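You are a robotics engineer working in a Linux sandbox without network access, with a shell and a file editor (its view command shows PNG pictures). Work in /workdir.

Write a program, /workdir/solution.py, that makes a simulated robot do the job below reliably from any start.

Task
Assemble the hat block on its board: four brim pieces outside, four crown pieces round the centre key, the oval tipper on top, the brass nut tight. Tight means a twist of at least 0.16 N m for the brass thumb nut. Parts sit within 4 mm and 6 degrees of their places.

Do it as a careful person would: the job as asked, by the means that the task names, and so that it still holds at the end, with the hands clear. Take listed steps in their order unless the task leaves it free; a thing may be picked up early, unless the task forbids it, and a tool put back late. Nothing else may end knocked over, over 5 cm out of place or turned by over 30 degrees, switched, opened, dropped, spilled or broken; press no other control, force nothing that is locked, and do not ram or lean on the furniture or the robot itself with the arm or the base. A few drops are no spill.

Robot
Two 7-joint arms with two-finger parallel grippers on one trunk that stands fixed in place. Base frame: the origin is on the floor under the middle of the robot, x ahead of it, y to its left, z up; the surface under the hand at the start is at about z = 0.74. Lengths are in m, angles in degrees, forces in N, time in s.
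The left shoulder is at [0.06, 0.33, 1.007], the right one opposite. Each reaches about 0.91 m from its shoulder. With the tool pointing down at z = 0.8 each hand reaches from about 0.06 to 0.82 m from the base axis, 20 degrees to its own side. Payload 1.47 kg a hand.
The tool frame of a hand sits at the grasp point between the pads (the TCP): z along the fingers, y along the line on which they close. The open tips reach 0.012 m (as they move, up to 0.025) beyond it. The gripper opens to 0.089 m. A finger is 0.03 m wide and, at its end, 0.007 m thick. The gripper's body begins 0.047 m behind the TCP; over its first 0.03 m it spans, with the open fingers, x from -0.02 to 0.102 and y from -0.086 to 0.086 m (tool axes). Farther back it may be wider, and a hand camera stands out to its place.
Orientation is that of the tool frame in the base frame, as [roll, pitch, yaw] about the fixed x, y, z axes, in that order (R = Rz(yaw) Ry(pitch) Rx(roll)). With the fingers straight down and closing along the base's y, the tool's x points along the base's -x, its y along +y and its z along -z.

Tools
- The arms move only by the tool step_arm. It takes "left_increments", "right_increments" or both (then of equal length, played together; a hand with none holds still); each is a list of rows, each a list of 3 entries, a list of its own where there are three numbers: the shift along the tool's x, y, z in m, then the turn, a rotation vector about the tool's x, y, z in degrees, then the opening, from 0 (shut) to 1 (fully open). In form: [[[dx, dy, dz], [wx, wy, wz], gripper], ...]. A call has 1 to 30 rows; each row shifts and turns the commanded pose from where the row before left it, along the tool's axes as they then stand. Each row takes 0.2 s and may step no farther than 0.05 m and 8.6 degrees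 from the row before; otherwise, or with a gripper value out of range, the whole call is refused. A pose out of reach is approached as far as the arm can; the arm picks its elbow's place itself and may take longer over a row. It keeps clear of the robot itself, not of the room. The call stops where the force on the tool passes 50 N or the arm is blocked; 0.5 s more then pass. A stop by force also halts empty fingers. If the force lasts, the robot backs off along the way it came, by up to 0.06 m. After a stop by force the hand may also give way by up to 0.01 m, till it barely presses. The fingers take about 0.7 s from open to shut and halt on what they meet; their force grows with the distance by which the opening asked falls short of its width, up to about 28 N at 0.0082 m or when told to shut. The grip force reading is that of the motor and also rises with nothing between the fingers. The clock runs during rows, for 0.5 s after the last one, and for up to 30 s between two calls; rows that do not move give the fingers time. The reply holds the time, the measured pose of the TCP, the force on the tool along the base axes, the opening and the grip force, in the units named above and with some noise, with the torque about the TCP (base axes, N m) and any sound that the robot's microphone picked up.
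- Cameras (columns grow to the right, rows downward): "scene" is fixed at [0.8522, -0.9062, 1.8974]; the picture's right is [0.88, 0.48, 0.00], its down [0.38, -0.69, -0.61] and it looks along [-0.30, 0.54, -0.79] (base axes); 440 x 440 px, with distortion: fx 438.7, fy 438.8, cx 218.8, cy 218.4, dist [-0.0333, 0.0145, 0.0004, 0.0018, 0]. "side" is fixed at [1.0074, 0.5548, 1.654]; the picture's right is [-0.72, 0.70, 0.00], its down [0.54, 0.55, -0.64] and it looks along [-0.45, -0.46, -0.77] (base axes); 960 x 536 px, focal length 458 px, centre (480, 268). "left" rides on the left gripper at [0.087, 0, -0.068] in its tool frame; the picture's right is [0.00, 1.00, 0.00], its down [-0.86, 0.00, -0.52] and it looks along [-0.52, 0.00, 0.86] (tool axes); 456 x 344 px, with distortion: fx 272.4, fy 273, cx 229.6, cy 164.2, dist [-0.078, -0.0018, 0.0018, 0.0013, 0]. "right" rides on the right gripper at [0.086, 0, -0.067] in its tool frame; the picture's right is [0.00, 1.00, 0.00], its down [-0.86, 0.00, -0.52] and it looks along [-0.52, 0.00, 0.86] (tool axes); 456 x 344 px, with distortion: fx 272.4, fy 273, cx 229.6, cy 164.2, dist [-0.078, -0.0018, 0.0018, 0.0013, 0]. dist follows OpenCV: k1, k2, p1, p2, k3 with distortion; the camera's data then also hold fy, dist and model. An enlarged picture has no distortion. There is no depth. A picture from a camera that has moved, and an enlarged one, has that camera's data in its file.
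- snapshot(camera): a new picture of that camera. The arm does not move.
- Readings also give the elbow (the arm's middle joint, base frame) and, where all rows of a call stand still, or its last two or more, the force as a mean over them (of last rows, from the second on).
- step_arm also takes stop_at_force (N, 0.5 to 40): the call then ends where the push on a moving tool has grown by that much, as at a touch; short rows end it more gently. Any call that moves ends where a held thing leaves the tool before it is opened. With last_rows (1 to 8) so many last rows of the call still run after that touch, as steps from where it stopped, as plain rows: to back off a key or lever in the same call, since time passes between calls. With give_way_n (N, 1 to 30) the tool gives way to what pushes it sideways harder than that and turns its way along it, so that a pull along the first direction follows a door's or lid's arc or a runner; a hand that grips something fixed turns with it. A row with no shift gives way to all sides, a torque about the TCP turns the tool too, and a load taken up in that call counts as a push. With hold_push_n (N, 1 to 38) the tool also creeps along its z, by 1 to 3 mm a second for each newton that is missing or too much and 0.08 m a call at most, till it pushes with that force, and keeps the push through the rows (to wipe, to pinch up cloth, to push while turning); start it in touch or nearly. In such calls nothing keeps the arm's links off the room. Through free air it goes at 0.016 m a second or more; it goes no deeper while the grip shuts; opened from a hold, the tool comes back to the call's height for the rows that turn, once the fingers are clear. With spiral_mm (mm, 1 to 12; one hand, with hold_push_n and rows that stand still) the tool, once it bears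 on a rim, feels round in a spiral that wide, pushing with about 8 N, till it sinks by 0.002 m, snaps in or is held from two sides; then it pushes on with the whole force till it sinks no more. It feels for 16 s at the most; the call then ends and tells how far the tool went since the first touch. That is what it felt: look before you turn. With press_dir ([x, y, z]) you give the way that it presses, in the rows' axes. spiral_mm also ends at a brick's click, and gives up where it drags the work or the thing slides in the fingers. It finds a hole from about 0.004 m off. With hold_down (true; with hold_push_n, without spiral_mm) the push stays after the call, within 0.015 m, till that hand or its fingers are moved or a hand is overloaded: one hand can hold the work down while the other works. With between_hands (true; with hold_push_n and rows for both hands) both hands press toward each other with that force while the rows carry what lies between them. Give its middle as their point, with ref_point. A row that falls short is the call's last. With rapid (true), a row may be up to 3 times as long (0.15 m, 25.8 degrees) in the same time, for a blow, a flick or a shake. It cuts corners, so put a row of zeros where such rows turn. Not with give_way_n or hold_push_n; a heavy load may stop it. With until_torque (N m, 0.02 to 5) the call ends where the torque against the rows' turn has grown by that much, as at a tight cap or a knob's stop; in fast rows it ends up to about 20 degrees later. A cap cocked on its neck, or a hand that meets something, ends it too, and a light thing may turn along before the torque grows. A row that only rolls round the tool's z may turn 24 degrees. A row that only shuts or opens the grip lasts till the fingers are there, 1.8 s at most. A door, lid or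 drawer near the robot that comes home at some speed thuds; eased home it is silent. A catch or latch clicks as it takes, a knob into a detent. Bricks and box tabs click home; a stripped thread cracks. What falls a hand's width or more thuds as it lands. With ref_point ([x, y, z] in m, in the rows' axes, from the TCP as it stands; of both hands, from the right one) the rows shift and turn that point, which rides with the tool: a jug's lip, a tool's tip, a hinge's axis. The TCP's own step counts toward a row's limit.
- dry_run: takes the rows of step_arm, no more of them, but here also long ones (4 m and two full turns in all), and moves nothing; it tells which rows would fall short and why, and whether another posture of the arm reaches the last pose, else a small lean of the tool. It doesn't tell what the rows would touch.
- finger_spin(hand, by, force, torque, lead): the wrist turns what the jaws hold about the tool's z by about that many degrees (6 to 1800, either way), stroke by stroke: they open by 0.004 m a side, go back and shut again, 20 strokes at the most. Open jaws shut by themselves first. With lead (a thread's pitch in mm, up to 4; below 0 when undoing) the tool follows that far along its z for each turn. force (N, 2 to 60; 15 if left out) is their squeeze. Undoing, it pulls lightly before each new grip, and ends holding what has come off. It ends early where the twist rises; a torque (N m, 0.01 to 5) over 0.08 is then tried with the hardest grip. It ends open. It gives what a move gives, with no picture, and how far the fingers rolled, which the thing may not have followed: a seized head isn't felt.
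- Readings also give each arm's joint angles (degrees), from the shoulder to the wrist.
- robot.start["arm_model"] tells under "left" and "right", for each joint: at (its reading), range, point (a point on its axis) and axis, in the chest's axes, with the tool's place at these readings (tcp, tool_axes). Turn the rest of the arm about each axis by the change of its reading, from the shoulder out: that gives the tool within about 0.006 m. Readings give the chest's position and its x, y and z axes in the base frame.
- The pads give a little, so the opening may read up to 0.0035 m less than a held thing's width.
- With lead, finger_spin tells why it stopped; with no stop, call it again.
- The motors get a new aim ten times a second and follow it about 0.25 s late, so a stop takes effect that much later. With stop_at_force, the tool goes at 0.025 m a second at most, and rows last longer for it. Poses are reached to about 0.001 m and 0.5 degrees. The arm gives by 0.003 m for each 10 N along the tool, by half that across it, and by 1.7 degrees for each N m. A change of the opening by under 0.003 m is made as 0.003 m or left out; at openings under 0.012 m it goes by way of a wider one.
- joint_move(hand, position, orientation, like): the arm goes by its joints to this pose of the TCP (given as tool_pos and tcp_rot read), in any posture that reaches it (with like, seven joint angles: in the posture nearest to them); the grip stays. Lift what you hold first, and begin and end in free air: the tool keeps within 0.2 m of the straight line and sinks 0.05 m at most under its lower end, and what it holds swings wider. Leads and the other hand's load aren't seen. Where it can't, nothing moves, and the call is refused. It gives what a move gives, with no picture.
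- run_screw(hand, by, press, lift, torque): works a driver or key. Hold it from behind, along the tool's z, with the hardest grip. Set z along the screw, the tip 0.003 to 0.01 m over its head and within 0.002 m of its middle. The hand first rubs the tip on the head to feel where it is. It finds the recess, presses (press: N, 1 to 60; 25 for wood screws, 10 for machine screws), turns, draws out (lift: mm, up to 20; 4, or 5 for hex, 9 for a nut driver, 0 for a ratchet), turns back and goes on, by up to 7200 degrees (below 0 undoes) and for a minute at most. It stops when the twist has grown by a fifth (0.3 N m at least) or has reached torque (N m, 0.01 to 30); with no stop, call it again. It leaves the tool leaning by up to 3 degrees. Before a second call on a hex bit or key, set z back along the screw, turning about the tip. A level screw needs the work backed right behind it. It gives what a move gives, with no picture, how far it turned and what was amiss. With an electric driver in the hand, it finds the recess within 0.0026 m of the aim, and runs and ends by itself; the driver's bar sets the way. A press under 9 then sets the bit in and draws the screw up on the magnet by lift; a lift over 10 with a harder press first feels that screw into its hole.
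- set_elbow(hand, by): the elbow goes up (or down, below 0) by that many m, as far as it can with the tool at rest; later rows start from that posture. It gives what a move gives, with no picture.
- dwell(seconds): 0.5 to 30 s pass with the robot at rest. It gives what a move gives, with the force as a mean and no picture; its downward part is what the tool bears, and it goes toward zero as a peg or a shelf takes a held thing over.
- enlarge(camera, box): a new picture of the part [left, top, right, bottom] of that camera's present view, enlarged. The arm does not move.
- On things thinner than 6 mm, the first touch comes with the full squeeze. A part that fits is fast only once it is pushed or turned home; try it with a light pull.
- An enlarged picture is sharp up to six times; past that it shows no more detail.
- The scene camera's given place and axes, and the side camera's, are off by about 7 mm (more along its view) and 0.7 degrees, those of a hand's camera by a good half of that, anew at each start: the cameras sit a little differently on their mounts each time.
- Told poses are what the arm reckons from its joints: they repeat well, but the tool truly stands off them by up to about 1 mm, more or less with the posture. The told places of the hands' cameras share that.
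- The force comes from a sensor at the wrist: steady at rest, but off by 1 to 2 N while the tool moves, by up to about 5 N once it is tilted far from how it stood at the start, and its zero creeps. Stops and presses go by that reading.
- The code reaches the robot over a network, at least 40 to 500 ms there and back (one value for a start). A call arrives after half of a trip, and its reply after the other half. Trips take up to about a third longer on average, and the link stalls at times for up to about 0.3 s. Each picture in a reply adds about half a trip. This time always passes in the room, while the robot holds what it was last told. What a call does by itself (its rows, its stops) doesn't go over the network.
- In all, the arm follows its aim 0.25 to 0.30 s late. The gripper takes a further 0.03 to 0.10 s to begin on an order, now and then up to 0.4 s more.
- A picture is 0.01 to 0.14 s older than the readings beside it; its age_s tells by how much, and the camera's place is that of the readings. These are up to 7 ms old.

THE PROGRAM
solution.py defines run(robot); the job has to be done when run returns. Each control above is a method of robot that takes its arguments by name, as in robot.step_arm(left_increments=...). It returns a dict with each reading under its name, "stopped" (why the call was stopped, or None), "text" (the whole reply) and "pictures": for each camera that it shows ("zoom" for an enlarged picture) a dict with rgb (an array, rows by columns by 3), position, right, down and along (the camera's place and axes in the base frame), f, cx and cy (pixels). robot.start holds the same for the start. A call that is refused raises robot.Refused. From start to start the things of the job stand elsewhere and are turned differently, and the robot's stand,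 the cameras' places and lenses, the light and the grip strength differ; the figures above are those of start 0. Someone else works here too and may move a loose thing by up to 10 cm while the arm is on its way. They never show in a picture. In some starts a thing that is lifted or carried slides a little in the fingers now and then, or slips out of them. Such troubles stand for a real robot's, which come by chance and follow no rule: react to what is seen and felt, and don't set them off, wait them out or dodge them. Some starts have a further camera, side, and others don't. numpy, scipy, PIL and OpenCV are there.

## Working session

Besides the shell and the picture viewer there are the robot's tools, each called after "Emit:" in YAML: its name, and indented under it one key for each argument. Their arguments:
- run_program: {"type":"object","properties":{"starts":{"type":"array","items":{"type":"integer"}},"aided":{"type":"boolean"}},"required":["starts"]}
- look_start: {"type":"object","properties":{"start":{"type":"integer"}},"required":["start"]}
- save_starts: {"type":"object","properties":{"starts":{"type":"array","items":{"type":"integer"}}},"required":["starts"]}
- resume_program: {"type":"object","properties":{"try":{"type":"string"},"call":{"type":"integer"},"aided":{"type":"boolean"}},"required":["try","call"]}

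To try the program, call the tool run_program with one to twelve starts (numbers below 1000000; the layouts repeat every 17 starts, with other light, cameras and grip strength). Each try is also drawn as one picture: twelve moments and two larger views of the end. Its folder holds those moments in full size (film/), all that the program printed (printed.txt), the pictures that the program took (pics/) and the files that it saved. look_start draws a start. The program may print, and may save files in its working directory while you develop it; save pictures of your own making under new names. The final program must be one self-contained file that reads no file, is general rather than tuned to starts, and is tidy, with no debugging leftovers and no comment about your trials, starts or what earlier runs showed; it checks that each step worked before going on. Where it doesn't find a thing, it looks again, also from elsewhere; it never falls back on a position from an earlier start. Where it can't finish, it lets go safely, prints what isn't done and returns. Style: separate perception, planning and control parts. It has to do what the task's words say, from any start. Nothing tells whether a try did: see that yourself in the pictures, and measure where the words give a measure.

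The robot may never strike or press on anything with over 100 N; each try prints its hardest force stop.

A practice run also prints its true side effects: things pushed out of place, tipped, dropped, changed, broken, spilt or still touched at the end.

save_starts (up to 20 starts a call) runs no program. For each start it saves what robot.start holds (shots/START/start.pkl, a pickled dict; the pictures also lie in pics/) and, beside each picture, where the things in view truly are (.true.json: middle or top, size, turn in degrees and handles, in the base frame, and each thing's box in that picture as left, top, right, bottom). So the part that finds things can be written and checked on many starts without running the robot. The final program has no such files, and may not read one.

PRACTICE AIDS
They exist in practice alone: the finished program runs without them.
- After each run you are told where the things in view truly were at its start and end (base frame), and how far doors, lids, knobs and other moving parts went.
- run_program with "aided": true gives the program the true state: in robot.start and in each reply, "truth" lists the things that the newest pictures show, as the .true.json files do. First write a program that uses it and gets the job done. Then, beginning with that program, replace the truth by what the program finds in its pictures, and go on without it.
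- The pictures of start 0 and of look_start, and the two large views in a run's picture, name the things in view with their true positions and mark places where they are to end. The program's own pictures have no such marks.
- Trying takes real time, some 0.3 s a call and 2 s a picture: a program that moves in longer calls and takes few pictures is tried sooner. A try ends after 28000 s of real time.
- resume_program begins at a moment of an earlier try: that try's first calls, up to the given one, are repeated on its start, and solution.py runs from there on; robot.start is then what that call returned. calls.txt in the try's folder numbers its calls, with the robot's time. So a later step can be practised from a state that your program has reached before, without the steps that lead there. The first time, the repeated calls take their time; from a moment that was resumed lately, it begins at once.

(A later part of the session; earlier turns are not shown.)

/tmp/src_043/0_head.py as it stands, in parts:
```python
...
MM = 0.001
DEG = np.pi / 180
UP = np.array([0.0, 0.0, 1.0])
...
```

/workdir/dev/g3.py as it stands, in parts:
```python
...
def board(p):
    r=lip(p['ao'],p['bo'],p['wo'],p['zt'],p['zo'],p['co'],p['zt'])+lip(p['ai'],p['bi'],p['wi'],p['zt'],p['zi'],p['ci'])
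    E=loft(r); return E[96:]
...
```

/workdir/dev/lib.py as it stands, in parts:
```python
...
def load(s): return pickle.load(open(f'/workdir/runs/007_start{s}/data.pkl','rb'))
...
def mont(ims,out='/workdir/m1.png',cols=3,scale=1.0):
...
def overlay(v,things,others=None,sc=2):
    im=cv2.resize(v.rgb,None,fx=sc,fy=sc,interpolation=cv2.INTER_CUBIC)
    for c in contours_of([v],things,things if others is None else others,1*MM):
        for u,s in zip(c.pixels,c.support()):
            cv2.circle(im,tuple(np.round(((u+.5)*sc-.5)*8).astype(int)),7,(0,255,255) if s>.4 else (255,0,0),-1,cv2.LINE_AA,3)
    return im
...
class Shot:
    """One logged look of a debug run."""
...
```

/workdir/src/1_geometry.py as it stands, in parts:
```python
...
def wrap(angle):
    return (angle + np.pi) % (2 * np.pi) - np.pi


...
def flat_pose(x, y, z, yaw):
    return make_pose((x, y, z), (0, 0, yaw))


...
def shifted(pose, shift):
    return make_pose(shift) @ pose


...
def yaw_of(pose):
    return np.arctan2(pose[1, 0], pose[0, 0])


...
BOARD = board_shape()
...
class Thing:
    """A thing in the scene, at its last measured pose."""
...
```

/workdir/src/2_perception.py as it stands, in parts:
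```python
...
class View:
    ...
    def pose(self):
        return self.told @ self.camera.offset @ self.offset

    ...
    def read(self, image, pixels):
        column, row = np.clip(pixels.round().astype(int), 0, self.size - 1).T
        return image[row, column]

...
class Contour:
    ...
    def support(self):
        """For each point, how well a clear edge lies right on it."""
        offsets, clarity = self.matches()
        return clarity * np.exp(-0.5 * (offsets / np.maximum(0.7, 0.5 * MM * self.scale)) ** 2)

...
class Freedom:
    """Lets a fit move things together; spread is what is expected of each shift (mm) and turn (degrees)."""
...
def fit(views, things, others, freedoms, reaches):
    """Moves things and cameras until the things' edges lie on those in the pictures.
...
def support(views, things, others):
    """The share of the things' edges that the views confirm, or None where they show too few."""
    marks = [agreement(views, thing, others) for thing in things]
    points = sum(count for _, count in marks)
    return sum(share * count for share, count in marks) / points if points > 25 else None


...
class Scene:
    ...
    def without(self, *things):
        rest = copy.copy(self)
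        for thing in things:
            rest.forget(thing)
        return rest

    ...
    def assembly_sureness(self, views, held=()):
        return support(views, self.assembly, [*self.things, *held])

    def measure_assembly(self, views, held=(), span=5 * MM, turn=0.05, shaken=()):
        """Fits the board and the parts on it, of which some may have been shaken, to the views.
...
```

```bash
cd /workdir && tail -c +22001 src/2_perception.py
```

```text
ity > 0.1) * (density + (votes == self.WHOLE).sum(axis=1)), []
        while len(spots) < 3 and promise.any():
            near = np.linalg.norm((points - points[np.argmax(promise)])[:, :2], axis=1) < 0.13
            spots.append(points[near & likely].mean(axis=0))
            likely, promise = likely & ~near, promise * ~near
        return spots

    def _taken(self, points):
        """Which points lie within the table or a known thing."""
        taken = points[:, 2] < TABLE_Z - 2 * MM
        for thing in self.known:
            local = apply(inverse(thing.pose), points)
            near = np.flatnonzero(((local > thing.shape.low) & (local < thing.shape.high)).all(axis=1))
            taken[near] |= thing.shape.distance(local[near]) < -(9 if thing.shape in (BOARD, HAT) else 2) * MM
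        return taken

    def candidates(self, shape, spot, climbers=400, most=10):
        """Things of a shape that best fill the traces round a spot, found by climbing from many random poses."""
        size, random = (2 * self.HALF, 2 * self.HALF, 60), np.random.default_rng(0)
        low = np.r_[spot[:2] - self.HALF * self.CELL, TABLE_Z - 0.03]
        cells = low + np.indices(size).reshape(3, -1).T * self.CELL
        votes, taken = self.votes(cells), self._taken(cells)
        seeds = cells[(votes.sum(axis=1) / ((votes != 0).sum(axis=1) + 1) > 0.55) & ~taken]
        if not len(seeds):
            return []
        best = np.argsort(-(votes > 0).sum(axis=0))[:7]
        eyes = np.array([self.witnesses[index][0].pose[:3, 3] for index in best])
        votes = np.where(taken[:, None], 3 * self.AGAINST, votes[:, best]) / ((cells[:, None] - eyes) ** 2).sum(axis=2)
        points, normals = shape.facets(200)

        def rate(middles, turns):
            axes = turns.as_matrix()
            index = np.round(((points - shape.middle) @ axes.transpose(0, 2, 1) + middles[:, None] - low) / self.CELL)
            index = np.ravel_multi_index(index.astype(int).transpose(2, 0, 1), size, mode="clip")
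            facing = abs(normals @ (unit(eyes - middles[:, None]) @ axes).transpose(0, 2, 1))
            return (votes[index] * facing).mean(axis=(1, 2))

        middles, turns = random.choice(seeds, climbers), random.normal(size=(climbers, 4))
        scores = rate(middles, Rotation.from_quat(turns))
        for stride in np.geomspace(0.02, 0.001, 200):
            shifts, spins = random.normal(size=(2, climbers, 3)) * stride * random.random((2, climbers, 1))
            trial = middles + shifts, Rotation.from_rotvec(spins * 2 / shape.radius) * Rotation.from_quat(turns)
            marks = rate(*trial)
            better = marks > scores
            middles[better], turns[better], scores[better] = trial[0][better], trial[1].as_quat()[better], marks[better]
        kept = []
        for index in np.argsort(-scores)[:climbers // 2]:
            pose = make_pose(middles[index], Rotation.from_quat(turns[index]).as_rotvec()) @ make_pose(-shape.middle)
            distinct = all((np.array(thing.offset_from(pose)) > (0.015, 25 * DEG)).any() for thing in kept)
            if scores[index] > 0 and len(kept) < most and distinct:
                kept.append(Thing(shape, pose))
        return kept


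def wobbles(views, shift=0.2, turn=0.03):
    """Each view's own small error of place, which comes from the arm's posture."""
    return [CameraFreedom(view, (shift,) * 3 + (turn,) * 3) for view in views]


def overlaps(thing, others):
    cores = apply(thing.pose, [corners.mean(axis=0) for corners in thing.shape.corners])
    points = np.r_[thing.skin[::5], cores]
    return any(other is not thing and other.distance(points) < -6 * MM for other in others)


def guess_things(views, shapes):
    """Rough poses of upright things from their colours alone."""
    table, found = TableMap(views), []
    for shape in dict.fromkeys(shapes):
        wanted = shapes.count(shape)
        for score, pose in table.candidates(shape):
            thing = Thing(shape, pose)
            if wanted and score > 0.5 and not overlaps(thing, found):
                found.append(thing)
                wanted -= 1
    return found


def sureness(views, thing, others):
    """How well the views bear out a thing's pose, 0 to 1; None where they hardly show its place."""
    share, points = agreement(views, thing, others)
    if points < 12:
        return None
    usual_edges, usual_colour = {BOARD: (0.65, 0.5), NUT: (0.75, 0.75)}.get(thing.shape, (1, 0.75))
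    return min(1, share / usual_edges) * min(1, colour_share(views, thing, others) / usual_colour)


def settle(views, group, others, span=8 * MM, turn=10 * DEG):
    """Fits things that stand on a level surface, as one body, to the views from a pose nearby."""
    freedom = sliding(group)
    count = 2 * int(span / (1.6 * MM)) + 1
    sweep(views, group, others, freedom, (0, 1, 5), (span, span, turn), (count, count, 11))
    fit(views, group, others, [freedom], (2.5, 1.5, 1))


def home_in(views, thing, others):
    """Fits a thing from a rough pose, casting wider while the fit is only middling. Returns its sureness."""
    settle(views, [thing], others)
    best, pose = sureness(views, thing, others) or 0, thing.pose
    for _ in range(2 if 0.2 < best < 0.8 else 0):
        settle(views, [thing], others, 22 * MM, 12 * DEG)
        settle(views, [thing], others, 5 * MM, 5 * DEG)
        sure = sureness(views, thing, others) or 0
        if sure < best + 0.03:
            break
        best, pose = sure, thing.pose
    thing.pose = pose
    return best


SEARCH_ORDER = ((BOARD, HAT, LONG_BRIM, LONG_CROWN), (SHORT_BRIM, SHORT_CROWN, KEY), (TIPPER, NUT))


def find_standing(views, shapes, known):
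    """Looks for upright things of these shapes on the table, large ones first, other than the known ones."""
    table, wanted, found = TableMap(views), list(shapes), []
    for group in SEARCH_ORDER:
        others, trials = [*known, *found], []
        for shape in (shape for shape in group if shape in wanted):
            for score, pose in table.candidates(shape, others, most=14 if shape is SHORT_CROWN else 7):
                thing = Thing(shape, pose)
                if score > 0.4 and not overlaps(thing, others):
                    sure = 1 if shape is HAT else home_in(views, thing, others)
                    if sure > 0.5:
                        trials.append((score * sure, thing))
        for _, thing in sorted(trials, key=lambda trial: -trial[0]):
            if thing.shape in wanted and not overlaps(thing, found):
                found.append(thing)
                wanted.remove(thing.shape)
    return found


def fit_freely(traces, thing):
    """Fits a thing that may lie any way up. Returns its sureness, less what makes that pose unlikely."""
    views, others = traces.views, traces.known
    fit(views, [thing], others, [Freedom([thing], make_pose(thing.middle), (8,) * 6)], (6, 4, 3, 2, 1.5, 1))
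    if traces.may_be_furniture(thing):
        return 0
    sunk = max(0, -2 * MM - thing.raised)
    afloat = max(0, min([thing.raised] + [other.distance(thing.skin) for other in others]) - 5 * MM)
    inverted = lean_of(thing.pose) > 125 * DEG and thing.shape not in TURNABLE
    return (sureness(views, thing, others) or 0) - (sunk + afloat) / 0.03 - 0.2 * inverted


def find_anyhow(traces, shape, guesses):
    """The likeliest thing of this shape in the traces, however it lies, and its sureness."""
    def fitted(things):
        return [(fit_freely(traces, thing), thing) for thing in things]

    random = np.random.default_rng(0)
    trials = fitted(Thing(shape, pose) for pose in guesses)
    for spot in traces.spots:
        if not any(sure > 0.8 for sure, _ in trials):
            trials += fitted(traces.candidates(shape, spot))
    for _ in range(3):
        trials = sorted(trials, key=lambda trial: -trial[0])[:4]
        hopeful = [thing for sure, thing in trials if sure > 0.3]
        trials += fitted(thing.inverted() for thing in hopeful if shape in TURNABLE)
        for thing in hopeful * 3:
            shift, turn = random.normal(size=(2, 3)) * [[4 * MM], [7 * DEG]]
            trials += fitted([Thing(shape, shifted(turned(thing.pose, turn, thing.middle), shift))])
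    return max(trials, key=lambda trial: trial[0], default=(0, None))


def calibrate(views, things, reaches):
    """Finds how the cameras sit on their mounts from several views of the same things."""
    sharp = [thing for thing in things if thing.shape is not HAT]
    mounts = [CameraFreedom(camera, (5, 5, 6, 0.5, 0.5, 0.5)) for camera in {view.camera for view in views}]
    fit(views, sharp, things, mounts + [sliding([thing]) for thing in sharp] + wobbles(views), reaches)


def support(views, things, others):
    """The share of the things' edges that the views confirm, or None where they show too few."""
    marks = [agreement(views, thing, others) for thing in things]
    points = sum(count for _, count in marks)
    return sum(share * count for share, count in marks) / points if points > 25 else None


def best_fit(views, things, others, trials, enough):
    """Runs fits from the things' present poses, the likeliest first; a later one must be clearly better."""
    starts = [thing.pose for thing in things]
    best, poses = 0.0, starts
    for trial in trials:
        for thing, pose in zip(things, starts):
            thing.pose = pose
        trial()
        share = support(views, things, others) or 0
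        if share > best + 0.04:
            best, poses = share, [thing.pose for thing in things]
        if best > enough:
            break
    for thing, pose in zip(things, poses):
        thing.pose = pose


REACHES = (3, 2, 1.2, 0.8)


def measure_held(views, held, tool, others):
    """Fits a thing between the pads, where it may have slid or swung. Returns how sure that is."""
    play = 3
    if held.shape in FLAT_SIDED:
        normals = np.r_[held.pose[:3, :3].T, -held.pose[:3, :3].T]
        held.pose = turned(held.pose, np.cross(normals[np.argmax(normals @ tool[:3, 1])], tool[:3, 1]), tool[:3, 3])
        play = 0.05

    def unmoved():
        fit(views, [held], others, [Freedom([held], tool, (0.5, 1, 2, play, 2, play))], REACHES)

    def slid(slide, swing):
        held.pose = shifted(turned(held.pose, tool[:3, 1] * swing * DEG, tool[:3, 3]), tool[:3, 2] * slide * MM)
        freedom = Freedom([held], tool, (6, 1.5, 6, play, 8, play))
        sweep(views, [held], others, freedom, (0, 2, 4, 5), (6 * MM, 4 * MM, 4 * DEG, 1.5 * play * DEG), (9, 7, 7, 5))
        fit(views, [held], others, [freedom], (4, *REACHES))

    near = itertools.product((0, 6, 12), (0, 6, -6))
    best_fit(views, [held], others, [unmoved, *(partial(slid, *start) for start in near)], enough=0.88)
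    if (sureness(views, held, others) or 0) < HELD_SURE:
        far = itertools.product((0, 7, -7, 14, 21), (0, 7, -7, 14, -14, 22, -22, 32, -32, 42, -42))
        best_fit(views, [held], others, [unmoved, *(partial(slid, *start) for start in far)], enough=0.88)
    return sureness(views, held, others) or 0


class Scene:
    """What is known of the things: the board with the parts on it, the loose parts and the hat."""

    def __init__(self):
        self.board, self.mounted, self.loose, self.bystanders = None, [], [], []
        self.haunts, self.hints = [], []

    @property
    def assembly(self):
        return [self.board, *self.mounted] if self.board else []

    @property
    def things(self):
        return self.assembly + self.loose + self.bystanders

    def missing(self, held=()):
        shapes = [BOARD, HAT, *PARTS]
        for thing in (*self.things, *held):
            shapes.remove(thing.shape)
        return shapes

    def on_board(self, shape):
        return next((thing for thing in self.mounted if thing.shape is shape), None)

    def forget(self, thing):
        self.loose, self.mounted = ([other for other in group if other is not thing] for group in (self.loose, self.mounted))

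    def without(self, *things):
        rest = copy.copy(self)
        for thing in things:
            rest.forget(thing)
        return rest

    def supposing(self, thing):
        more = copy.copy(self)
        more.loose = [*self.loose, thing]
        return more

    def add(self, things):
        for thing in things:
            if thing.shape is BOARD:
                self.board = thing
            else:
                (self.bystanders if thing.shape is HAT else self.loose).append(thing)
            if thing.standing:
                self.haunts.append(thing.corners[:, :2])

    def seats(self, shape):
        """The poses at which a part of this shape belongs on the board."""
        turns = np.arange(0, 2 * np.pi, np.pi / 4 if shape is NUT else np.pi)
        return [self.board.pose @ flat_pose(0, 0, 0, turn) @ make_pose(shape.seat) for turn in turns]

    def free_seats(self, shape):
        taken = [thing for thing in self.mounted if thing.shape is shape]
        return [seat for seat in self.seats(shape) if all(thing.offset_from(seat)[0] > 0.03 for thing in taken)]

    def sits_well(self, thing, shift=3 * MM, turn=4 * DEG):
        """Whether a part is at a seat for its shape. The nut may be anywhere on its thread."""
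        seats = self.seats(thing.shape)
        if thing.shape is NUT:
            height = np.clip(thing.pose[2, 3] - seats[0][2, 3], 0, THREAD_START * MM)
            seats, turn = [shifted(seats[0], height * UP)], 3 * turn
        return any((np.array(thing.offset_from(seat)) < (shift, turn)).all() for seat in seats)

    def move_assembly(self, pose):
        change = pose @ inverse(self.board.pose)
        for thing in self.assembly:
            thing.pose = trued(change @ thing.pose)

    def assembly_sureness(self, views, held=()):
        return support(views, self.assembly, [*self.things, *held])

    def measure_assembly(self, views, held=(), span=5 * MM, turn=0.05, shaken=()):
        """Fits the board and the parts on it, of which some may have been shaken, to the views.

        Returns whether they are where expected.
        """
        others, before = [*self.things, *held], [thing.pose for thing in self.assembly]
        self.move_assembly(flat_pose(*self.board.pose[:2, 3], TABLE_Z, yaw_of(self.board.pose)))

        def play(thing):
            return (0.2, 0.1) if thing not in shaken else (0.5, 2) if thing.shape in ON_SPINDLE else (3, 2)

        def refine(turn):
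            together = Freedom(self.assembly, self.board.pose, (3, 3, 0.5, 0.05, 0.05, turn))
            singly = [sliding([thing], *play(thing)) for thing in self.mounted]
            fit(views, self.assembly, others, [together, *singly], REACHES if shaken else REACHES[1:])

        def unturned():
            sweep(views, self.assembly, others, sliding(self.assembly), (0, 1), (span, span), (13, 13))
            refine(turn)

        def moved():
            settle(views, self.assembly, others, span, turn=span / 0.1)
            refine(3)

        best_fit(views, self.assembly, others, [unturned, moved], enough=0.7)
        if (self.assembly_sureness(views, held) or 0) > 0.38:
            return True
        for thing, pose in zip(self.assembly, before):
            thing.pose = pose
        return False

    def measure_part(self, views, thing, spread=2.0):
        """Fits a part that may have slid a little. Returns how sure its pose is, or None if the views don't tell."""
        before, others = thing.pose, self.things
        unmoved = partial(fit, views, [thing], others, [sliding([thing], spread, spread)], REACHES)
        best_fit(views, [thing], others, [unmoved, partial(settle, views, [thing], others)], enough=0.92)
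        sure = sureness(views, thing, others)
        if sure is None or sure < LOOSE_SURE:
            thing.pose = before
        return sure

    def lies_inverted(self, views, thing):
        """Whether the views show a part the other way up than it was thought to be."""
        rival, others = thing.inverted(), self.without(thing).things
        settle(views, [rival], others, 4 * MM, 4 * DEG)
        return agreement(views, rival, others)[0] > agreement(views, thing, others)[0] + 0.02

    def measure_nut(self, views):
        """How far the nut on the spindle is above its seat, or None if it is not seen there."""
        nut = self.on_board(NUT)
        freedom = Freedom([nut], nut.pose, (0.5, 0.5, 8, 0, 0, 0))
        sweep(views, [nut], self.things, freedom, (2,), (9 * MM,), (19,))
        together = Freedom(self.assembly, self.board.pose, (1, 1, 1, 0, 0, 0))
        fit(views, self.assembly, self.things, [together, freedom], REACHES[1:])
        if (sureness(views, nut, self.things) or 0) < LOOSE_SURE:
            return None
        return nut.pose[2, 3] - self.seats(NUT)[0][2, 3]

    def refind_assembly(self, views):
        """Looks for the board, with what is on it, anywhere in the views."""
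        before = self.board.pose
        for _, pose in TableMap(views).candidates(BOARD, most=4):
            turn = wrap(2 * (yaw_of(pose) - yaw_of(before))) / 2
            for yaw in (0, turn, turn - 10 * DEG, turn + 10 * DEG):
                self.move_assembly(flat_pose(*pose[:3, 3], yaw_of(before) + yaw))
                if self.measure_assembly(views, span=12 * MM, turn=3):
                    return True
        self.move_assembly(before)
        return False

    def find_fallen(self, views, shape, guesses):
        """Looks for a part that may lie in any way and anywhere, also in its seat."""
        traces = Traces(views, shape.colour, self.things)
        next_due = self.board and len(self.mounted) >= PARTS.index(shape)
        sure, thing = find_anyhow(traces, shape, guesses + (self.free_seats(shape)[:2] if next_due else []))
        seated = thing and self.board and self.sits_well(thing)
        if sure < (SEATED_SURE if seated else FALLEN_SURE):
            self.hints += traces.spots
            return
        if shape is NUT:
            thing.pose = thing.pose @ flat_pose(0, 0, 0, np.arctan2(thing.pose[2, 1], thing.pose[2, 0]))
        upright = flat_pose(*thing.pose[:3, 3], yaw_of(thing.pose))
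        if seated:
            thing.pose = upright if shape is NUT else shifted(upright, (self.seats(shape)[0] - upright)[2, 3] * UP)
            self.mounted.append(thing)
            return
        if thing.standing:
            thing.pose = shifted(upright, (TABLE_Z - upright[2, 3]) * UP)
            settle(views, [thing], self.things, 3 * MM, 3 * DEG)
        self.add([thing])

    def update(self, views, held=()):
        """Brings all that the views show up to date. Returns whether the board's place is known."""
        board_known = self.board is None or self.assembly_sureness(views) is None
        board_known = board_known or self.measure_assembly(views, turn=1) or self.refind_assembly(views)
        for thing in self.loose:
            sure = self.measure_part(views, thing)
            if sure is not None and sure < (0.35 if thing.standing else FALLEN_SURE):
                self.forget(thing)
        found = find_standing(views, self.missing(held), self.things)
        doubtful = [thing for thing in found
                    if thing.shape in PARTS and (sureness(views, thing, self.things + found) or 0) < 0.72]
        self.add(thing for thing in found if thing not in doubtful)
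        self.hints = []
        for shape in (shape for group in SEARCH_ORDER for shape in group if shape in PARTS):
            for _ in range(self.missing(held).count(shape)):
                self.find_fallen(views, shape, [thing.pose for thing in doubtful if thing.shape is shape
                                                and not overlaps(thing, self.loose)])
        return board_known and self.board is not None
```

View /workdir/runs/049_start125/o183_asm.jpg

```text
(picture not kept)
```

```bash
cd /workdir && cat dev/t13.py | head -30; cat dev/t14.py | head -30
```

```text
exec(open('/workdir/dev/lib.py').read())
import re
for pre in sys.argv[1:]:
  for r in sorted(glob.glob(f'/workdir/runs/{pre}*')):
    txt=open(r+'/printed.txt').read(); calls=[int(x) for x in re.findall(r'\[(\d+) \d+\]   loose',txt)]
    E=[e for e in pickle.load(open(r+'/views.pkl','rb')) if e[0] in calls]; out=[]
    for e in E:
        loose=[(n,P) for n,P,m in e[9] if not m and n in('tipper','thumb nut')]
        if not loose: continue
        s=Shot(e); tips=apply(s.tool,(0,0,.02))
        t=min(s.scene.loose,key=lambda t:np.linalg.norm((t.middle-tips)[:2]))
        if t.shape not in (TIPPER,NUT) or abs(t.pose[2,2])<.9: continue
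        tr=[x for x in s.truth if NAMES.get(x['name']) is t.shape]
        if t.pose[2,2]<0: t.pose=t.inverted().pose
        t.pose=flat_pose(*t.pose[:2,3],TABLE_Z,yaw_of(t.pose))
        others=[o for o in s.scene.things if o is not t]; res=[]
        for h in (t,t.inverted()):
            settle(s.views,[h],others,4*MM,4*DEG); res.append(agreement(s.views,h,others)[0])
        out.append('%s%s %.2f/%.2f'%(t.shape.name[:2],'!' if tr and tr[0].get('tilt',0)>90 else '',*res))
    print(r[-12:],' | '.join(out[:10]))
# replays each logged look-around / survey that ended in a FALLEN line
exec(open('/workdir/dev/lib.py').read())
import re
for pre in sys.argv[1:]:
  for r in sorted(glob.glob(f'/workdir/runs/{pre}*')):
    if not os.path.exists(r+'/views.pkl'): continue
    txt=open(r+'/printed.txt').read()
    ups=[(int(a),int(b)) for a,b in re.findall(r'\[(\d+) \d+\] UPDATE \w+ (\d+)',txt) if int(a)>60 and re.search(r'\[%s \d+\] FALLEN'%a,txt)]
    if not ups: continue
    E=pickle.load(open(r+'/views.pkl','rb')); done=0
    for n,c in ups[:int(os.environ.get('N',4))]:
        es=[e for e in E if e[0]<=n][-c:]; S=[Shot(e) for e in es]; sc=S[-1].scene; views=[s.views[0] for s in S]
        old=[(a,b) for a,b in re.findall(r'\[%d \d+\] FALLEN ([a-z ]+) (-?[\d.]+)'%n,txt)]
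        truth={}
        for s in S:
            for t in s.truth: truth[t['name'],tuple(np.round(t['centre'],2))]=t
        res=[]; f0=find_anyhow
        def fa(tr,shape,g):
            x=f0(tr,shape,g); T=[t for t in truth.values() if NAMES.get(t['name']) is shape]
            if x[1] and T:
                t=min(T,key=lambda t:np.linalg.norm(t['centre']-x[1].middle))
                res.append('%s %.2f err %.0f lean %.0f/%s'%(shape.name,x[0],np.linalg.norm(t['centre']-x[1].middle)*1e3,lean_of(x[1].pose)/DEG,t.get('tilt')))
            else: res.append('%s %.2f none %s'%(shape.name,x[0],[t['centre'] for t in T]))
            return x
        globals()['find_anyhow']=fa; t0=time.time(); sc.update(views); globals()['find_anyhow']=f0
        print(r[-12:],n,c,'old',[o[1] for o in old],res,'%.0fs'%(time.time()-t0),flush=True)
```

```bash
cd /workdir && cat dev/lib.py | head -40; cat > dev/t16.py <<'EOF'
# board-only yaw at each overview
exec(open('/workdir/dev/lib.py').read())
for pre in sys.argv[1:]:
  for r in sorted(glob.glob(f'/workdir/runs/{pre}*')):
    if not os.path.exists(r+'/views.pkl'): continue
    out=[]
    for e in pickle.load(open(r+'/views.pkl','rb')):
        if len(e[7])!=5: continue
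        s=Shot(e); sc=s.scene; tb=[t for t in s.truth if t['name']=='block board']
        if not tb: continue
        y0=yaw_of(sc.board.pose); ty=tb[0]['yaw']*DEG
        sc.measure_assembly(s.views,turn=.3); B=sc.board.pose; res=[]
        for d in (2,-2):
            b=Thing(BOARD,B@flat_pose(0,0,0,d*DEG))
            cov=fit(s.views,[b],[b,*sc.without().mounted],[Freedom([b],b.pose,(3,3,.5,.05,.05,3))],(2,1.2,.8,.8))
            res.append(wrap(2*(yaw_of(b.pose)-ty))/2/DEG)
        out.append('%d:%.1f[%.1f %.1f]'%(len(sc.mounted),wrap(2*(yaw_of(B)-ty))/2/DEG,*res))
    print(r[-12:],' '.join(out),flush=True)
EOF
export OMP_NUM_THREADS=1 OPENBLAS_NUM_THREADS=1; (python3 dev/t16.py 049 > /tmp/a.txt & python3 dev/t16.py 042 > /tmp/b.txt; wait); cat /tmp/a.txt /tmp/b.txt
```

```text
import sys,pickle,glob,time,os
from PIL import Image, ImageDraw
_g=globals()
for f in sorted(glob.glob('/workdir/src/*.py')): exec(compile(open(f).read(),f,'exec'),_g)
def load(s): return pickle.load(open(f'/workdir/runs/007_start{s}/data.pkl','rb'))
STARTS=[0,1,2,5,6,8,10,11,13,37]
NAMES={'block board':BOARD,'long brim piece':LONG_BRIM,'short brim piece':SHORT_BRIM,'short crown piece':SHORT_CROWN,'long crown piece':LONG_CROWN,'centre key block':KEY,'oval tipper':TIPPER,'brass thumb nut':NUT,'blocked hat':HAT}
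def true_things(truth):
    out=[]
    for t in truth:
        if t['name'] not in NAMES: continue
        s=NAMES[t['name']]; P=flat_pose(0,0,0,t['yaw']*DEG); P[:3,3]=np.array(t['centre'])-P[:3,:3]@s.middle
        if abs(P[2,3]-.74)<.003: P[2,3]=.74
        out.append(Thing(s,P))
    return out
def pic(rep): return list(rep['pictures'].values())[0]
def mont(ims,out='/workdir/m1.png',cols=3,scale=1.0):
    ims=[Image.fromarray(i).convert('RGB') for i in ims]
    w=int(max(i.width for i in ims)*scale); h=int(max(i.height for i in ims)*scale)
    W=Image.new('RGB',(w*cols,h*((len(ims)+cols-1)//cols)))
    for k,i in enumerate(ims):
        i=i.resize((int(i.width*scale),int(i.height*scale)),Image.BICUBIC)
        ImageDraw.Draw(i).text((3,3),str(k),fill=(255,255,0))
        W.paste(i,((k%cols)*w,(k//cols)*h))
    W.save(out)
def tool_of(rep,h):
    return make_pose(rep[h+'_tool_pos'],Rotation.from_euler('xyz',rep[h+'_tcp_rot'],degrees=True).as_rotvec())
def views_of(s):
    d=load(s); cams={k:Camera() for k in('left','right','scene','side')}; V=[]
    for kind,cam,mv,sn in d[1:]:
        g=[apply(tool_of(mv,cam),c) for c in gripper_solid(mv[cam+'_finger_gap']).in_view] if cam in HANDS else []
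        v=View(cams[cam],pic(sn),g); v.kind=kind; v.name=cam; v.truth=true_things(sn['truth']); V.append(v)
    for k,c in cams.items(): c.tint=table_tint([v for v in V if v.name==k])
    return V,cams
def classes(v):
    im=np.zeros_like(v.rgb)
    for k,c in dict(table=(60,120,60),dark=(0,0,160),brass=(255,255,0),wood=(255,220,160),red=(255,0,0),purple=(255,0,255)).items(): im[v.colours[k]]=c
    im[~v.clear]=v.rgb[~v.clear]; return im
def overlay(v,things,others=None,sc=2):
    im=cv2.resize(v.rgb,None,fx=sc,fy=sc,interpolation=cv2.INTER_CUBIC)
049_start122 0:2.2[2.5 1.8] 1:2.0[0.7 0.7] 2:0.9[0.6 0.5] 3:0.9[0.6 0.5] 4:0.6[0.4 0.4] 5:0.5[0.7 0.7] 6:0.5[0.6 0.6] 7:0.4[0.1 0.0] 8:0.4[0.9 -1.3] 9:0.5[0.2 -1.2] 10:0.5[0.1 -1.6] 11:0.4[1.4 -2.0]
049_start123 0:0.1[0.1 0.1] 0:-0.6[0.0 0.0] 1:-0.4[-0.0 -0.0] 2:-0.2[-0.1 -0.1] 3:0.0[0.1 0.1] 4:-0.0[0.2 0.1] 5:-0.2[-0.0 -0.0] 6:-0.1[-0.0 -0.0] 7:-0.1[0.1 -0.1] 8:-0.1[1.6 -1.1] 9:-0.0[0.9 -1.7] 10:-0.0[0.1 -1.8] 11:-0.0[-0.1 -2.6]
049_start124 0:0.2[0.1 0.1] 1:0.6[0.2 0.1] 2:0.1[0.0 0.0] 3:-0.0[0.1 0.1] 4:0.1[0.1 0.1] 5:0.0[0.1 0.1] 6:0.0[0.1 0.1] 7:0.1[0.8 0.7] 5:0.2[1.3 0.6] 5:0.2[1.4 0.7] 5:0.2[1.4 0.7] 5:0.2[1.3 0.6] 5:0.2[1.2 0.6] 5:0.2[1.4 0.6] 5:0.2[1.2 0.6] 5:0.2[1.2 0.6] 5:0.2[1.3 0.6] 5:0.2[1.4 0.6] 5:0.2[1.3 0.7] 5:0.2[1.3 0.6] 5:0.2[1.4 0.7] 5:0.2[1.3 0.5]
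049_start125 0:-0.0[-0.0 -0.0] 1:0.0[0.1 0.1] 1:0.0[0.0 0.0] 2:0.0[-0.0 -0.0] 3:-1.9[0.2 -2.4] 4:-2.1[0.0 -2.5] 4:-2.2[-0.2 -2.8] 5:-2.1[0.0 -1.2] 6:-2.1[-0.1 -1.5] 7:-2.2[-2.2 -2.4] 8:-2.1[-1.0 -1.1] 8:-2.2[-0.1 -1.2] 9:-2.2[-0.6 -0.8] 10:-2.3[-0.1 -0.3] 11:-2.1[-0.1 -0.8]
049_start126 0:0.7[0.6 -0.4] 1:0.1[0.0 0.0] 2:0.0[0.0 -0.0] 3:-0.1[0.0 0.0] 4:0.1[0.0 0.0] 5:-0.2[-0.2 -0.2] 6:-0.2[-0.3 -0.3] 6:-0.2[-0.2 -0.2] 5:-0.2[-0.3 -0.3] 6:-0.1[-0.1 -0.1] 6:-0.2[-0.2 -0.2] 7:-0.2[-0.5 -0.5] 7:-0.2[-0.2 -0.3] 7:-0.3[0.0 -0.0] 7:-0.3[0.2 -0.6] 8:-0.2[2.5 2.0] 9:-0.2[1.7 2.0] 10:-0.2[2.0 1.6] 11:-0.2[2.4 1.9]
049_start127 0:-0.3[-0.2 -0.3] 0:0.1[0.0 0.0] 1:-0.1[0.0 0.0] 2:0.1[0.1 0.1] 3:-0.1[-0.1 -0.1] 4:-0.0[-0.1 -0.1] 5:-0.1[-0.1 -0.1] 6:-0.1[-0.1 -0.1] 7:-0.1[-0.5 -0.6] 8:0.0[-0.1 -0.4] 9:-0.0[0.1 -0.3] 10:0.0[0.9 -0.2] 11:-0.1[0.3 -0.5]
042_start112 0:-0.0[-0.3 -0.3] 0:-0.2[-0.2 -0.2] 1:-0.1[-0.2 -0.2] 1:-0.2[-0.2 -0.2] 2:-0.1[-0.1 -0.1] 2:-0.1[-0.2 -0.2] 3:-0.1[-0.2 -0.3] 4:-0.1[-0.4 -0.4] 5:-0.3[-0.3 -0.3]
042_start113 0:0.2[0.2 0.2] 1:0.2[0.3 0.3] 1:0.2[0.2 0.2] 2:0.3[0.3 0.3] 3:0.4[0.3 0.2] 4:0.3[0.3 0.3] 5:0.3[0.2 0.2] 6:0.3[0.2 0.2] 7:0.3[0.3 0.0] 8:0.3[-0.6 -0.8] 8:0.3[-0.6 -0.6] 9:0.3[-0.5 -0.6] 10:0.4[-0.5 -0.6] 10:0.4[-0.4 -0.7] 11:0.4[-0.4 -0.6]
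042_start114 0:-0.4[-0.4 -0.4] 1:-0.4[-0.3 -0.3] 2:-0.3[-0.3 -0.4] 3:-0.3[-0.3 -0.3] 4:-0.3[-0.4 -0.4] 5:-0.2[-0.3 -0.3] 6:-0.3[-0.4 -0.4] 7:-0.4[-0.4 -0.5] 8:-0.3[2.5 -3.4] 9:-0.3[2.2 -3.6] 10:-0.3[0.2 -2.1] 11:-0.2[-1.2 -2.3]
042_start115 0:-0.0[-0.0 -0.0] 1:0.0[0.1 0.1] 2:-0.0[0.1 0.1] 3:0.1[0.2 0.2] 4:0.4[0.1 0.1] 5:0.1[-0.0 -0.0] 5:0.1[0.0 0.0] 6:0.0[0.0 0.0] 7:0.0[0.3 -0.1] 7:0.0[0.5 -0.2] 8:-0.1[-0.4 -1.6] 9:-0.0[0.9 -1.1] 10:-0.1[0.6 0.4] 11:-0.1[1.0 -2.1]
042_start116 0:-0.1[-0.1 -0.1] 0:-0.2[-0.2 -0.2] 0:-0.1[-0.1 -0.1] 1:0.0[0.0 0.0] 1:-0.0[-0.1 -0.1] 2:-0.0[-0.1 -0.1] 3:-0.0[-0.1 -0.1] 4:-0.1[-0.1 -0.1] 5:0.1[0.0 0.0] 6:0.1[0.1 0.1] 7:0.1[0.4 0.3] 7:0.0[0.4 0.4] 7:0.0[0.4 0.4] 8:0.1[1.1 0.7] 9:0.1[0.9 0.9] 10:0.2[1.6 1.3] 11:0.2[2.5 1.3]
042_start117 0:0.6[0.5 0.5] 0:0.3[0.3 0.3] 1:0.6[0.5 0.5] 2:0.3[0.5 0.4] 3:0.3[0.4 0.4] 4:0.4[0.4 0.4] 5:0.3[0.6 0.6] 6:0.4[0.6 0.6] 7:0.4[1.1 1.1] 8:0.4[1.3 1.3] 9:0.5[1.2 1.2] 10:0.5[1.3 1.3] 11:0.5[1.3 1.2]
042_start118 0:-0.0[0.1 0.0] 0:-0.2[-0.2 -0.2] 1:-0.1[-0.0 -0.0] 2:-0.0[0.1 0.1] 2:-0.0[-0.1 -0.1] 3:0.0[-0.1 -0.1] 4:-0.1[-0.2 -0.2] 5:-0.2[-0.1 -0.1] 5:-0.2[-0.1 -0.1] 5:-0.2[-0.1 -0.2] 5:-0.2[-0.1 -0.1] 5:-0.1[-0.1 -0.1] 6:-0.1[-0.0 -0.0] 7:-0.2[0.3 0.3] 8:-0.2[0.1 -0.1] 9:-0.1[0.2 0.1] 9:-0.1[0.4 0.1] 9:-0.0[1.1 0.8] 9:0.0[1.0 0.9] 9:0.0[1.6 1.2] 9:0.1[2.4 1.0] 9:0.1[2.6 1.2] 9:0.5[1.6 1.2] 9:0.4[2.6 0.9] 9:0.4[2.7 1.2] 9:0.4[2.5 2.3] 9:0.4[2.4 2.3] 9:0.3[2.4 2.1] 9:0.3[2.5 2.2] 9:0.3[2.2 1.9] 9:0.3[2.3 2.1]
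042_start119 0:0.3[0.3 0.3] 1:0.3[0.3 0.3] 1:0.4[0.3 0.3] 2:0.4[0.4 0.4] 2:0.4[0.4 0.4] 3:0.3[0.2 0.2] 4:0.2[0.2 0.2] 5:0.3[0.3 0.3] 6:0.3[0.2 0.2] 7:0.3[0.6 -0.5] 8:0.2[0.8 -1.3] 9:0.2[0.8 -1.3] 9:0.2[2.5 -1.9] 1:0.1[0.1 0.1] 1:0.2[0.2 0.2] 1:0.2[0.3 0.3] 1:0.1[0.1 0.1] 1:0.1[0.1 0.1] 1:0.1[0.2 0.2] 1:0.2[0.2 0.2] 1:0.1[0.1 0.1] 1:0.2[0.2 0.2] 1:0.2[0.3 0.3] 1:0.2[0.2 0.2] 1:0.2[0.3 0.3] 1:0.1[0.1 0.1]
042_start120 0:-0.2[-0.1 -0.1] 0:-0.0[-0.0 -0.0] 1:-0.1[-0.1 -0.1] 1:-0.1[-0.0 -0.0] 2:-0.1[-0.1 -0.1] 2:-0.1[-0.1 -0.1] 3:-0.1[0.0 0.0] 4:-0.1[-0.2 -0.2] 5:-0.0[-0.1 -0.1] 5:-0.0[0.0 -0.0] 6:-0.0[0.0 0.0] 7:-0.0[-0.3 -0.6] 8:0.0[0.8 -1.9] 8:0.0[-1.8 -2.1] 8:0.1[-1.6 -2.0] 8:0.1[-2.0 -2.1] 8:0.1[-1.9 -2.1] 9:0.1[-2.0 -2.2] 10:0.1[-0.9 -2.9] 11:0.1[-2.2 -3.0]
042_start121 0:-0.3[-0.3 -0.3] 0:-0.2[-0.2 -0.2] 1:-0.2[-0.2 -0.2] 1:-0.2[-0.3 -0.3] 1:-0.3[-0.3 -0.3] 2:-0.2[-0.2 -0.2] 3:-0.2[-0.3 -0.3] 4:-0.3[-0.3 -0.3] 4:-0.3[-0.2 -0.2] 4:-0.2[-0.3 -0.3] 5:-0.2[-0.3 -0.3] 5:-0.4[-0.3 -0.3] 5:-0.5[-0.3 -0.4] 6:-0.4[-0.4 -0.4] 7:-0.4[-0.5 -0.6] 8:-0.4[-0.8 -1.7] 9:-0.2[-0.8 -2.1] 9:-0.0[-1.0 -1.3] 9:-0.0[-1.0 -1.4] 9:-0.1[-1.0 -1.3]
```

```bash
cd /workdir && sed -n 40,80p dev/lib.py; grep -E " asm |CAL|UPDATE" runs/049_start122/printed.txt | head -12 | cut -c1-150
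```

```text
    im=cv2.resize(v.rgb,None,fx=sc,fy=sc,interpolation=cv2.INTER_CUBIC)
    for c in contours_of([v],things,things if others is None else others,1*MM):
        for u,s in zip(c.pixels,c.support()):
            cv2.circle(im,tuple(np.round(((u+.5)*sc-.5)*8).astype(int)),7,(0,255,255) if s>.4 else (255,0,0),-1,cv2.LINE_AA,3)
    return im
SH={s.name:s for s in (BOARD,HAT,*PARTS)}
class Shot:
    """One logged look of a debug run."""
    def __init__(s,e):
        s.n,s.hand,s.tool,s.gap,lp,off,tint,vs,s.truth,things,ln=e
        s.cam=Camera(); s.cam.offset,s.cam.tint=off,tint; g=[apply(s.tool,c) for c in gripper_solid(s.gap).in_view]; s.views=[]
        for d in vs:
            T=d['told']; s.views.append(View(s.cam,dict(rgb=d['rgb'],position=T[:3,3],right=T[:3,0],down=T[:3,1],along=T[:3,2],f=d['focal'][0],fy=d['focal'][1],cx=d['centre'][0],cy=d['centre'][1],dist=d['lens']),g))
        s.held=Thing(SH[ln],s.tool@lp) if ln else None
        s.scene=Scene()
        for nm,P,m in things:
            t=Thing(SH[nm],P)
            s.scene.mounted.append(t) if m else s.scene.add([t])
def shots(run): return {e[0]:Shot(e) for e in pickle.load(open(glob.glob(f'/workdir/runs/{run}*/views.pkl')[0],'rb'))}
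[44 75] UPDATE True 14 missing [] cpu 15.3
[44 75] CAL (0.4 0.5 -7.1|-0.4 -0.1 -0.3) (3.5 -1.0 -5.6|0.0 -0.0 -0.1)
[51 99]   asm True 0.67 [370.9  23.6 740. ] 90.45  cpu 0.3
[69 142]   asm True 0.54 [370.2  23.4 740.8] 90.44  cpu 0.1
[73 152]   asm True 0.68 [370.1  23.2 740.6] 90.44  cpu 0.1
[87 168]   asm True 0.78 [369.8  22.9 740.8] 88.93 (-2.4 0.2| 1.4) cpu 0.3
[103 202]   asm True 0.70 [370.2  23.6 740.6] 88.93 (-2.4 0.1| 1.3) cpu 0.0
[107 213]   asm True 0.69 [370.6  23.6 740.6] 88.93 (-2.5 0.1| 1.3) cpu 0.1
[124 235]   asm True 0.80 [369.5  23.3 740.8] 88.86 (-2.4 0.2| 1.4) (-0.5 0.0 0.0|0.0 0.0 0.0) cpu 0.3
[142 272]   asm True 0.74 [370.3  23.1 740.8] 88.86 (-2.4 0.1| 1.4) (-0.4 0.0 0.0|0.0 0.0 0.0) cpu 0.0
[146 283]   asm True 0.84 [370.4  22.9 740.6] 88.86 (-2.4 0.1| 1.4) (-0.4 0.0 0.0|0.0 0.0 0.0) cpu 0.0
[166 308]   asm True 0.81 [369.5  23.  741. ] 88.66 (-2.9 0.2| 1.6) (-1.0 -0.2 0.0|0.0 0.0 0.3) (-0.3 -0.3 0.0|0.0 0.0 0.1) cpu 0.3
```

```bash
cd /workdir && cat > /tmp/t.py <<'EOF'
exec(open('/workdir/dev/lib.py').read())
E=[e for e in pickle.load(open('/workdir/runs/049_start122/views.pkl','rb')) if len(e[7])==5]
s=Shot(E[0]); sc=s.scene; print(sc.board.pose[:3,3],yaw_of(sc.board.pose)/DEG)
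sc.measure_assembly(s.views,turn=3); B=sc.board.pose; print(B[:3,3],yaw_of(B)/DEG,sc.assembly_sureness(s.views))
ims=[overlay(s.views[1],[sc.board])]
for d in (-6,-4,-2,0,2,4):
  for dz in (0,1.5):
    b=Thing(BOARD,shifted(B@flat_pose(0,0,0,d*DEG),dz*MM*UP))
    fit(s.views,[b],[b],[Freedom([b],b.pose,(3,3,.5,.05,.05,3))],(2,1.2,.8,.8))
    print(d,dz,(b.pose[:3,3]*1e3).round(1),'%.2f'%(yaw_of(b.pose)/DEG),'%.2f'%support(s.views,[b],[b]))
mont([s.views[0].rgb]+ims,cols=2)
EOF
python3 /tmp/t.py
```

```text
[0.37023428 0.02391982 0.74      ] 88.9825943534584
[0.3708837  0.02360419 0.73998127] 90.44628185843008 0.6671419265465044
-6 0 [370.5  23.  740.6] 85.38 0.64
-6 1.5 [370.2  22.9 741.8] 88.29 0.77
-4 0 [370.7  23.3 740.6] 89.76 0.68
-4 1.5 [370.2  22.8 741.7] 88.54 0.77
-2 0 [370.6  23.3 740.7] 89.83 0.68
-2 1.5 [370.2  22.8 741.7] 88.57 0.77
0 0 [370.8  23.5 740.1] 90.33 0.67
0 1.5 [370.5  23.1 741. ] 89.61 0.69
2 0 [370.9  23.6 739.9] 90.56 0.67
2 1.5 [370.7  23.5 740.5] 90.24 0.68
4 0 [370.9  23.9 739.7] 91.38 0.66
4 1.5 [370.8  23.9 740.6] 91.87 0.64
```

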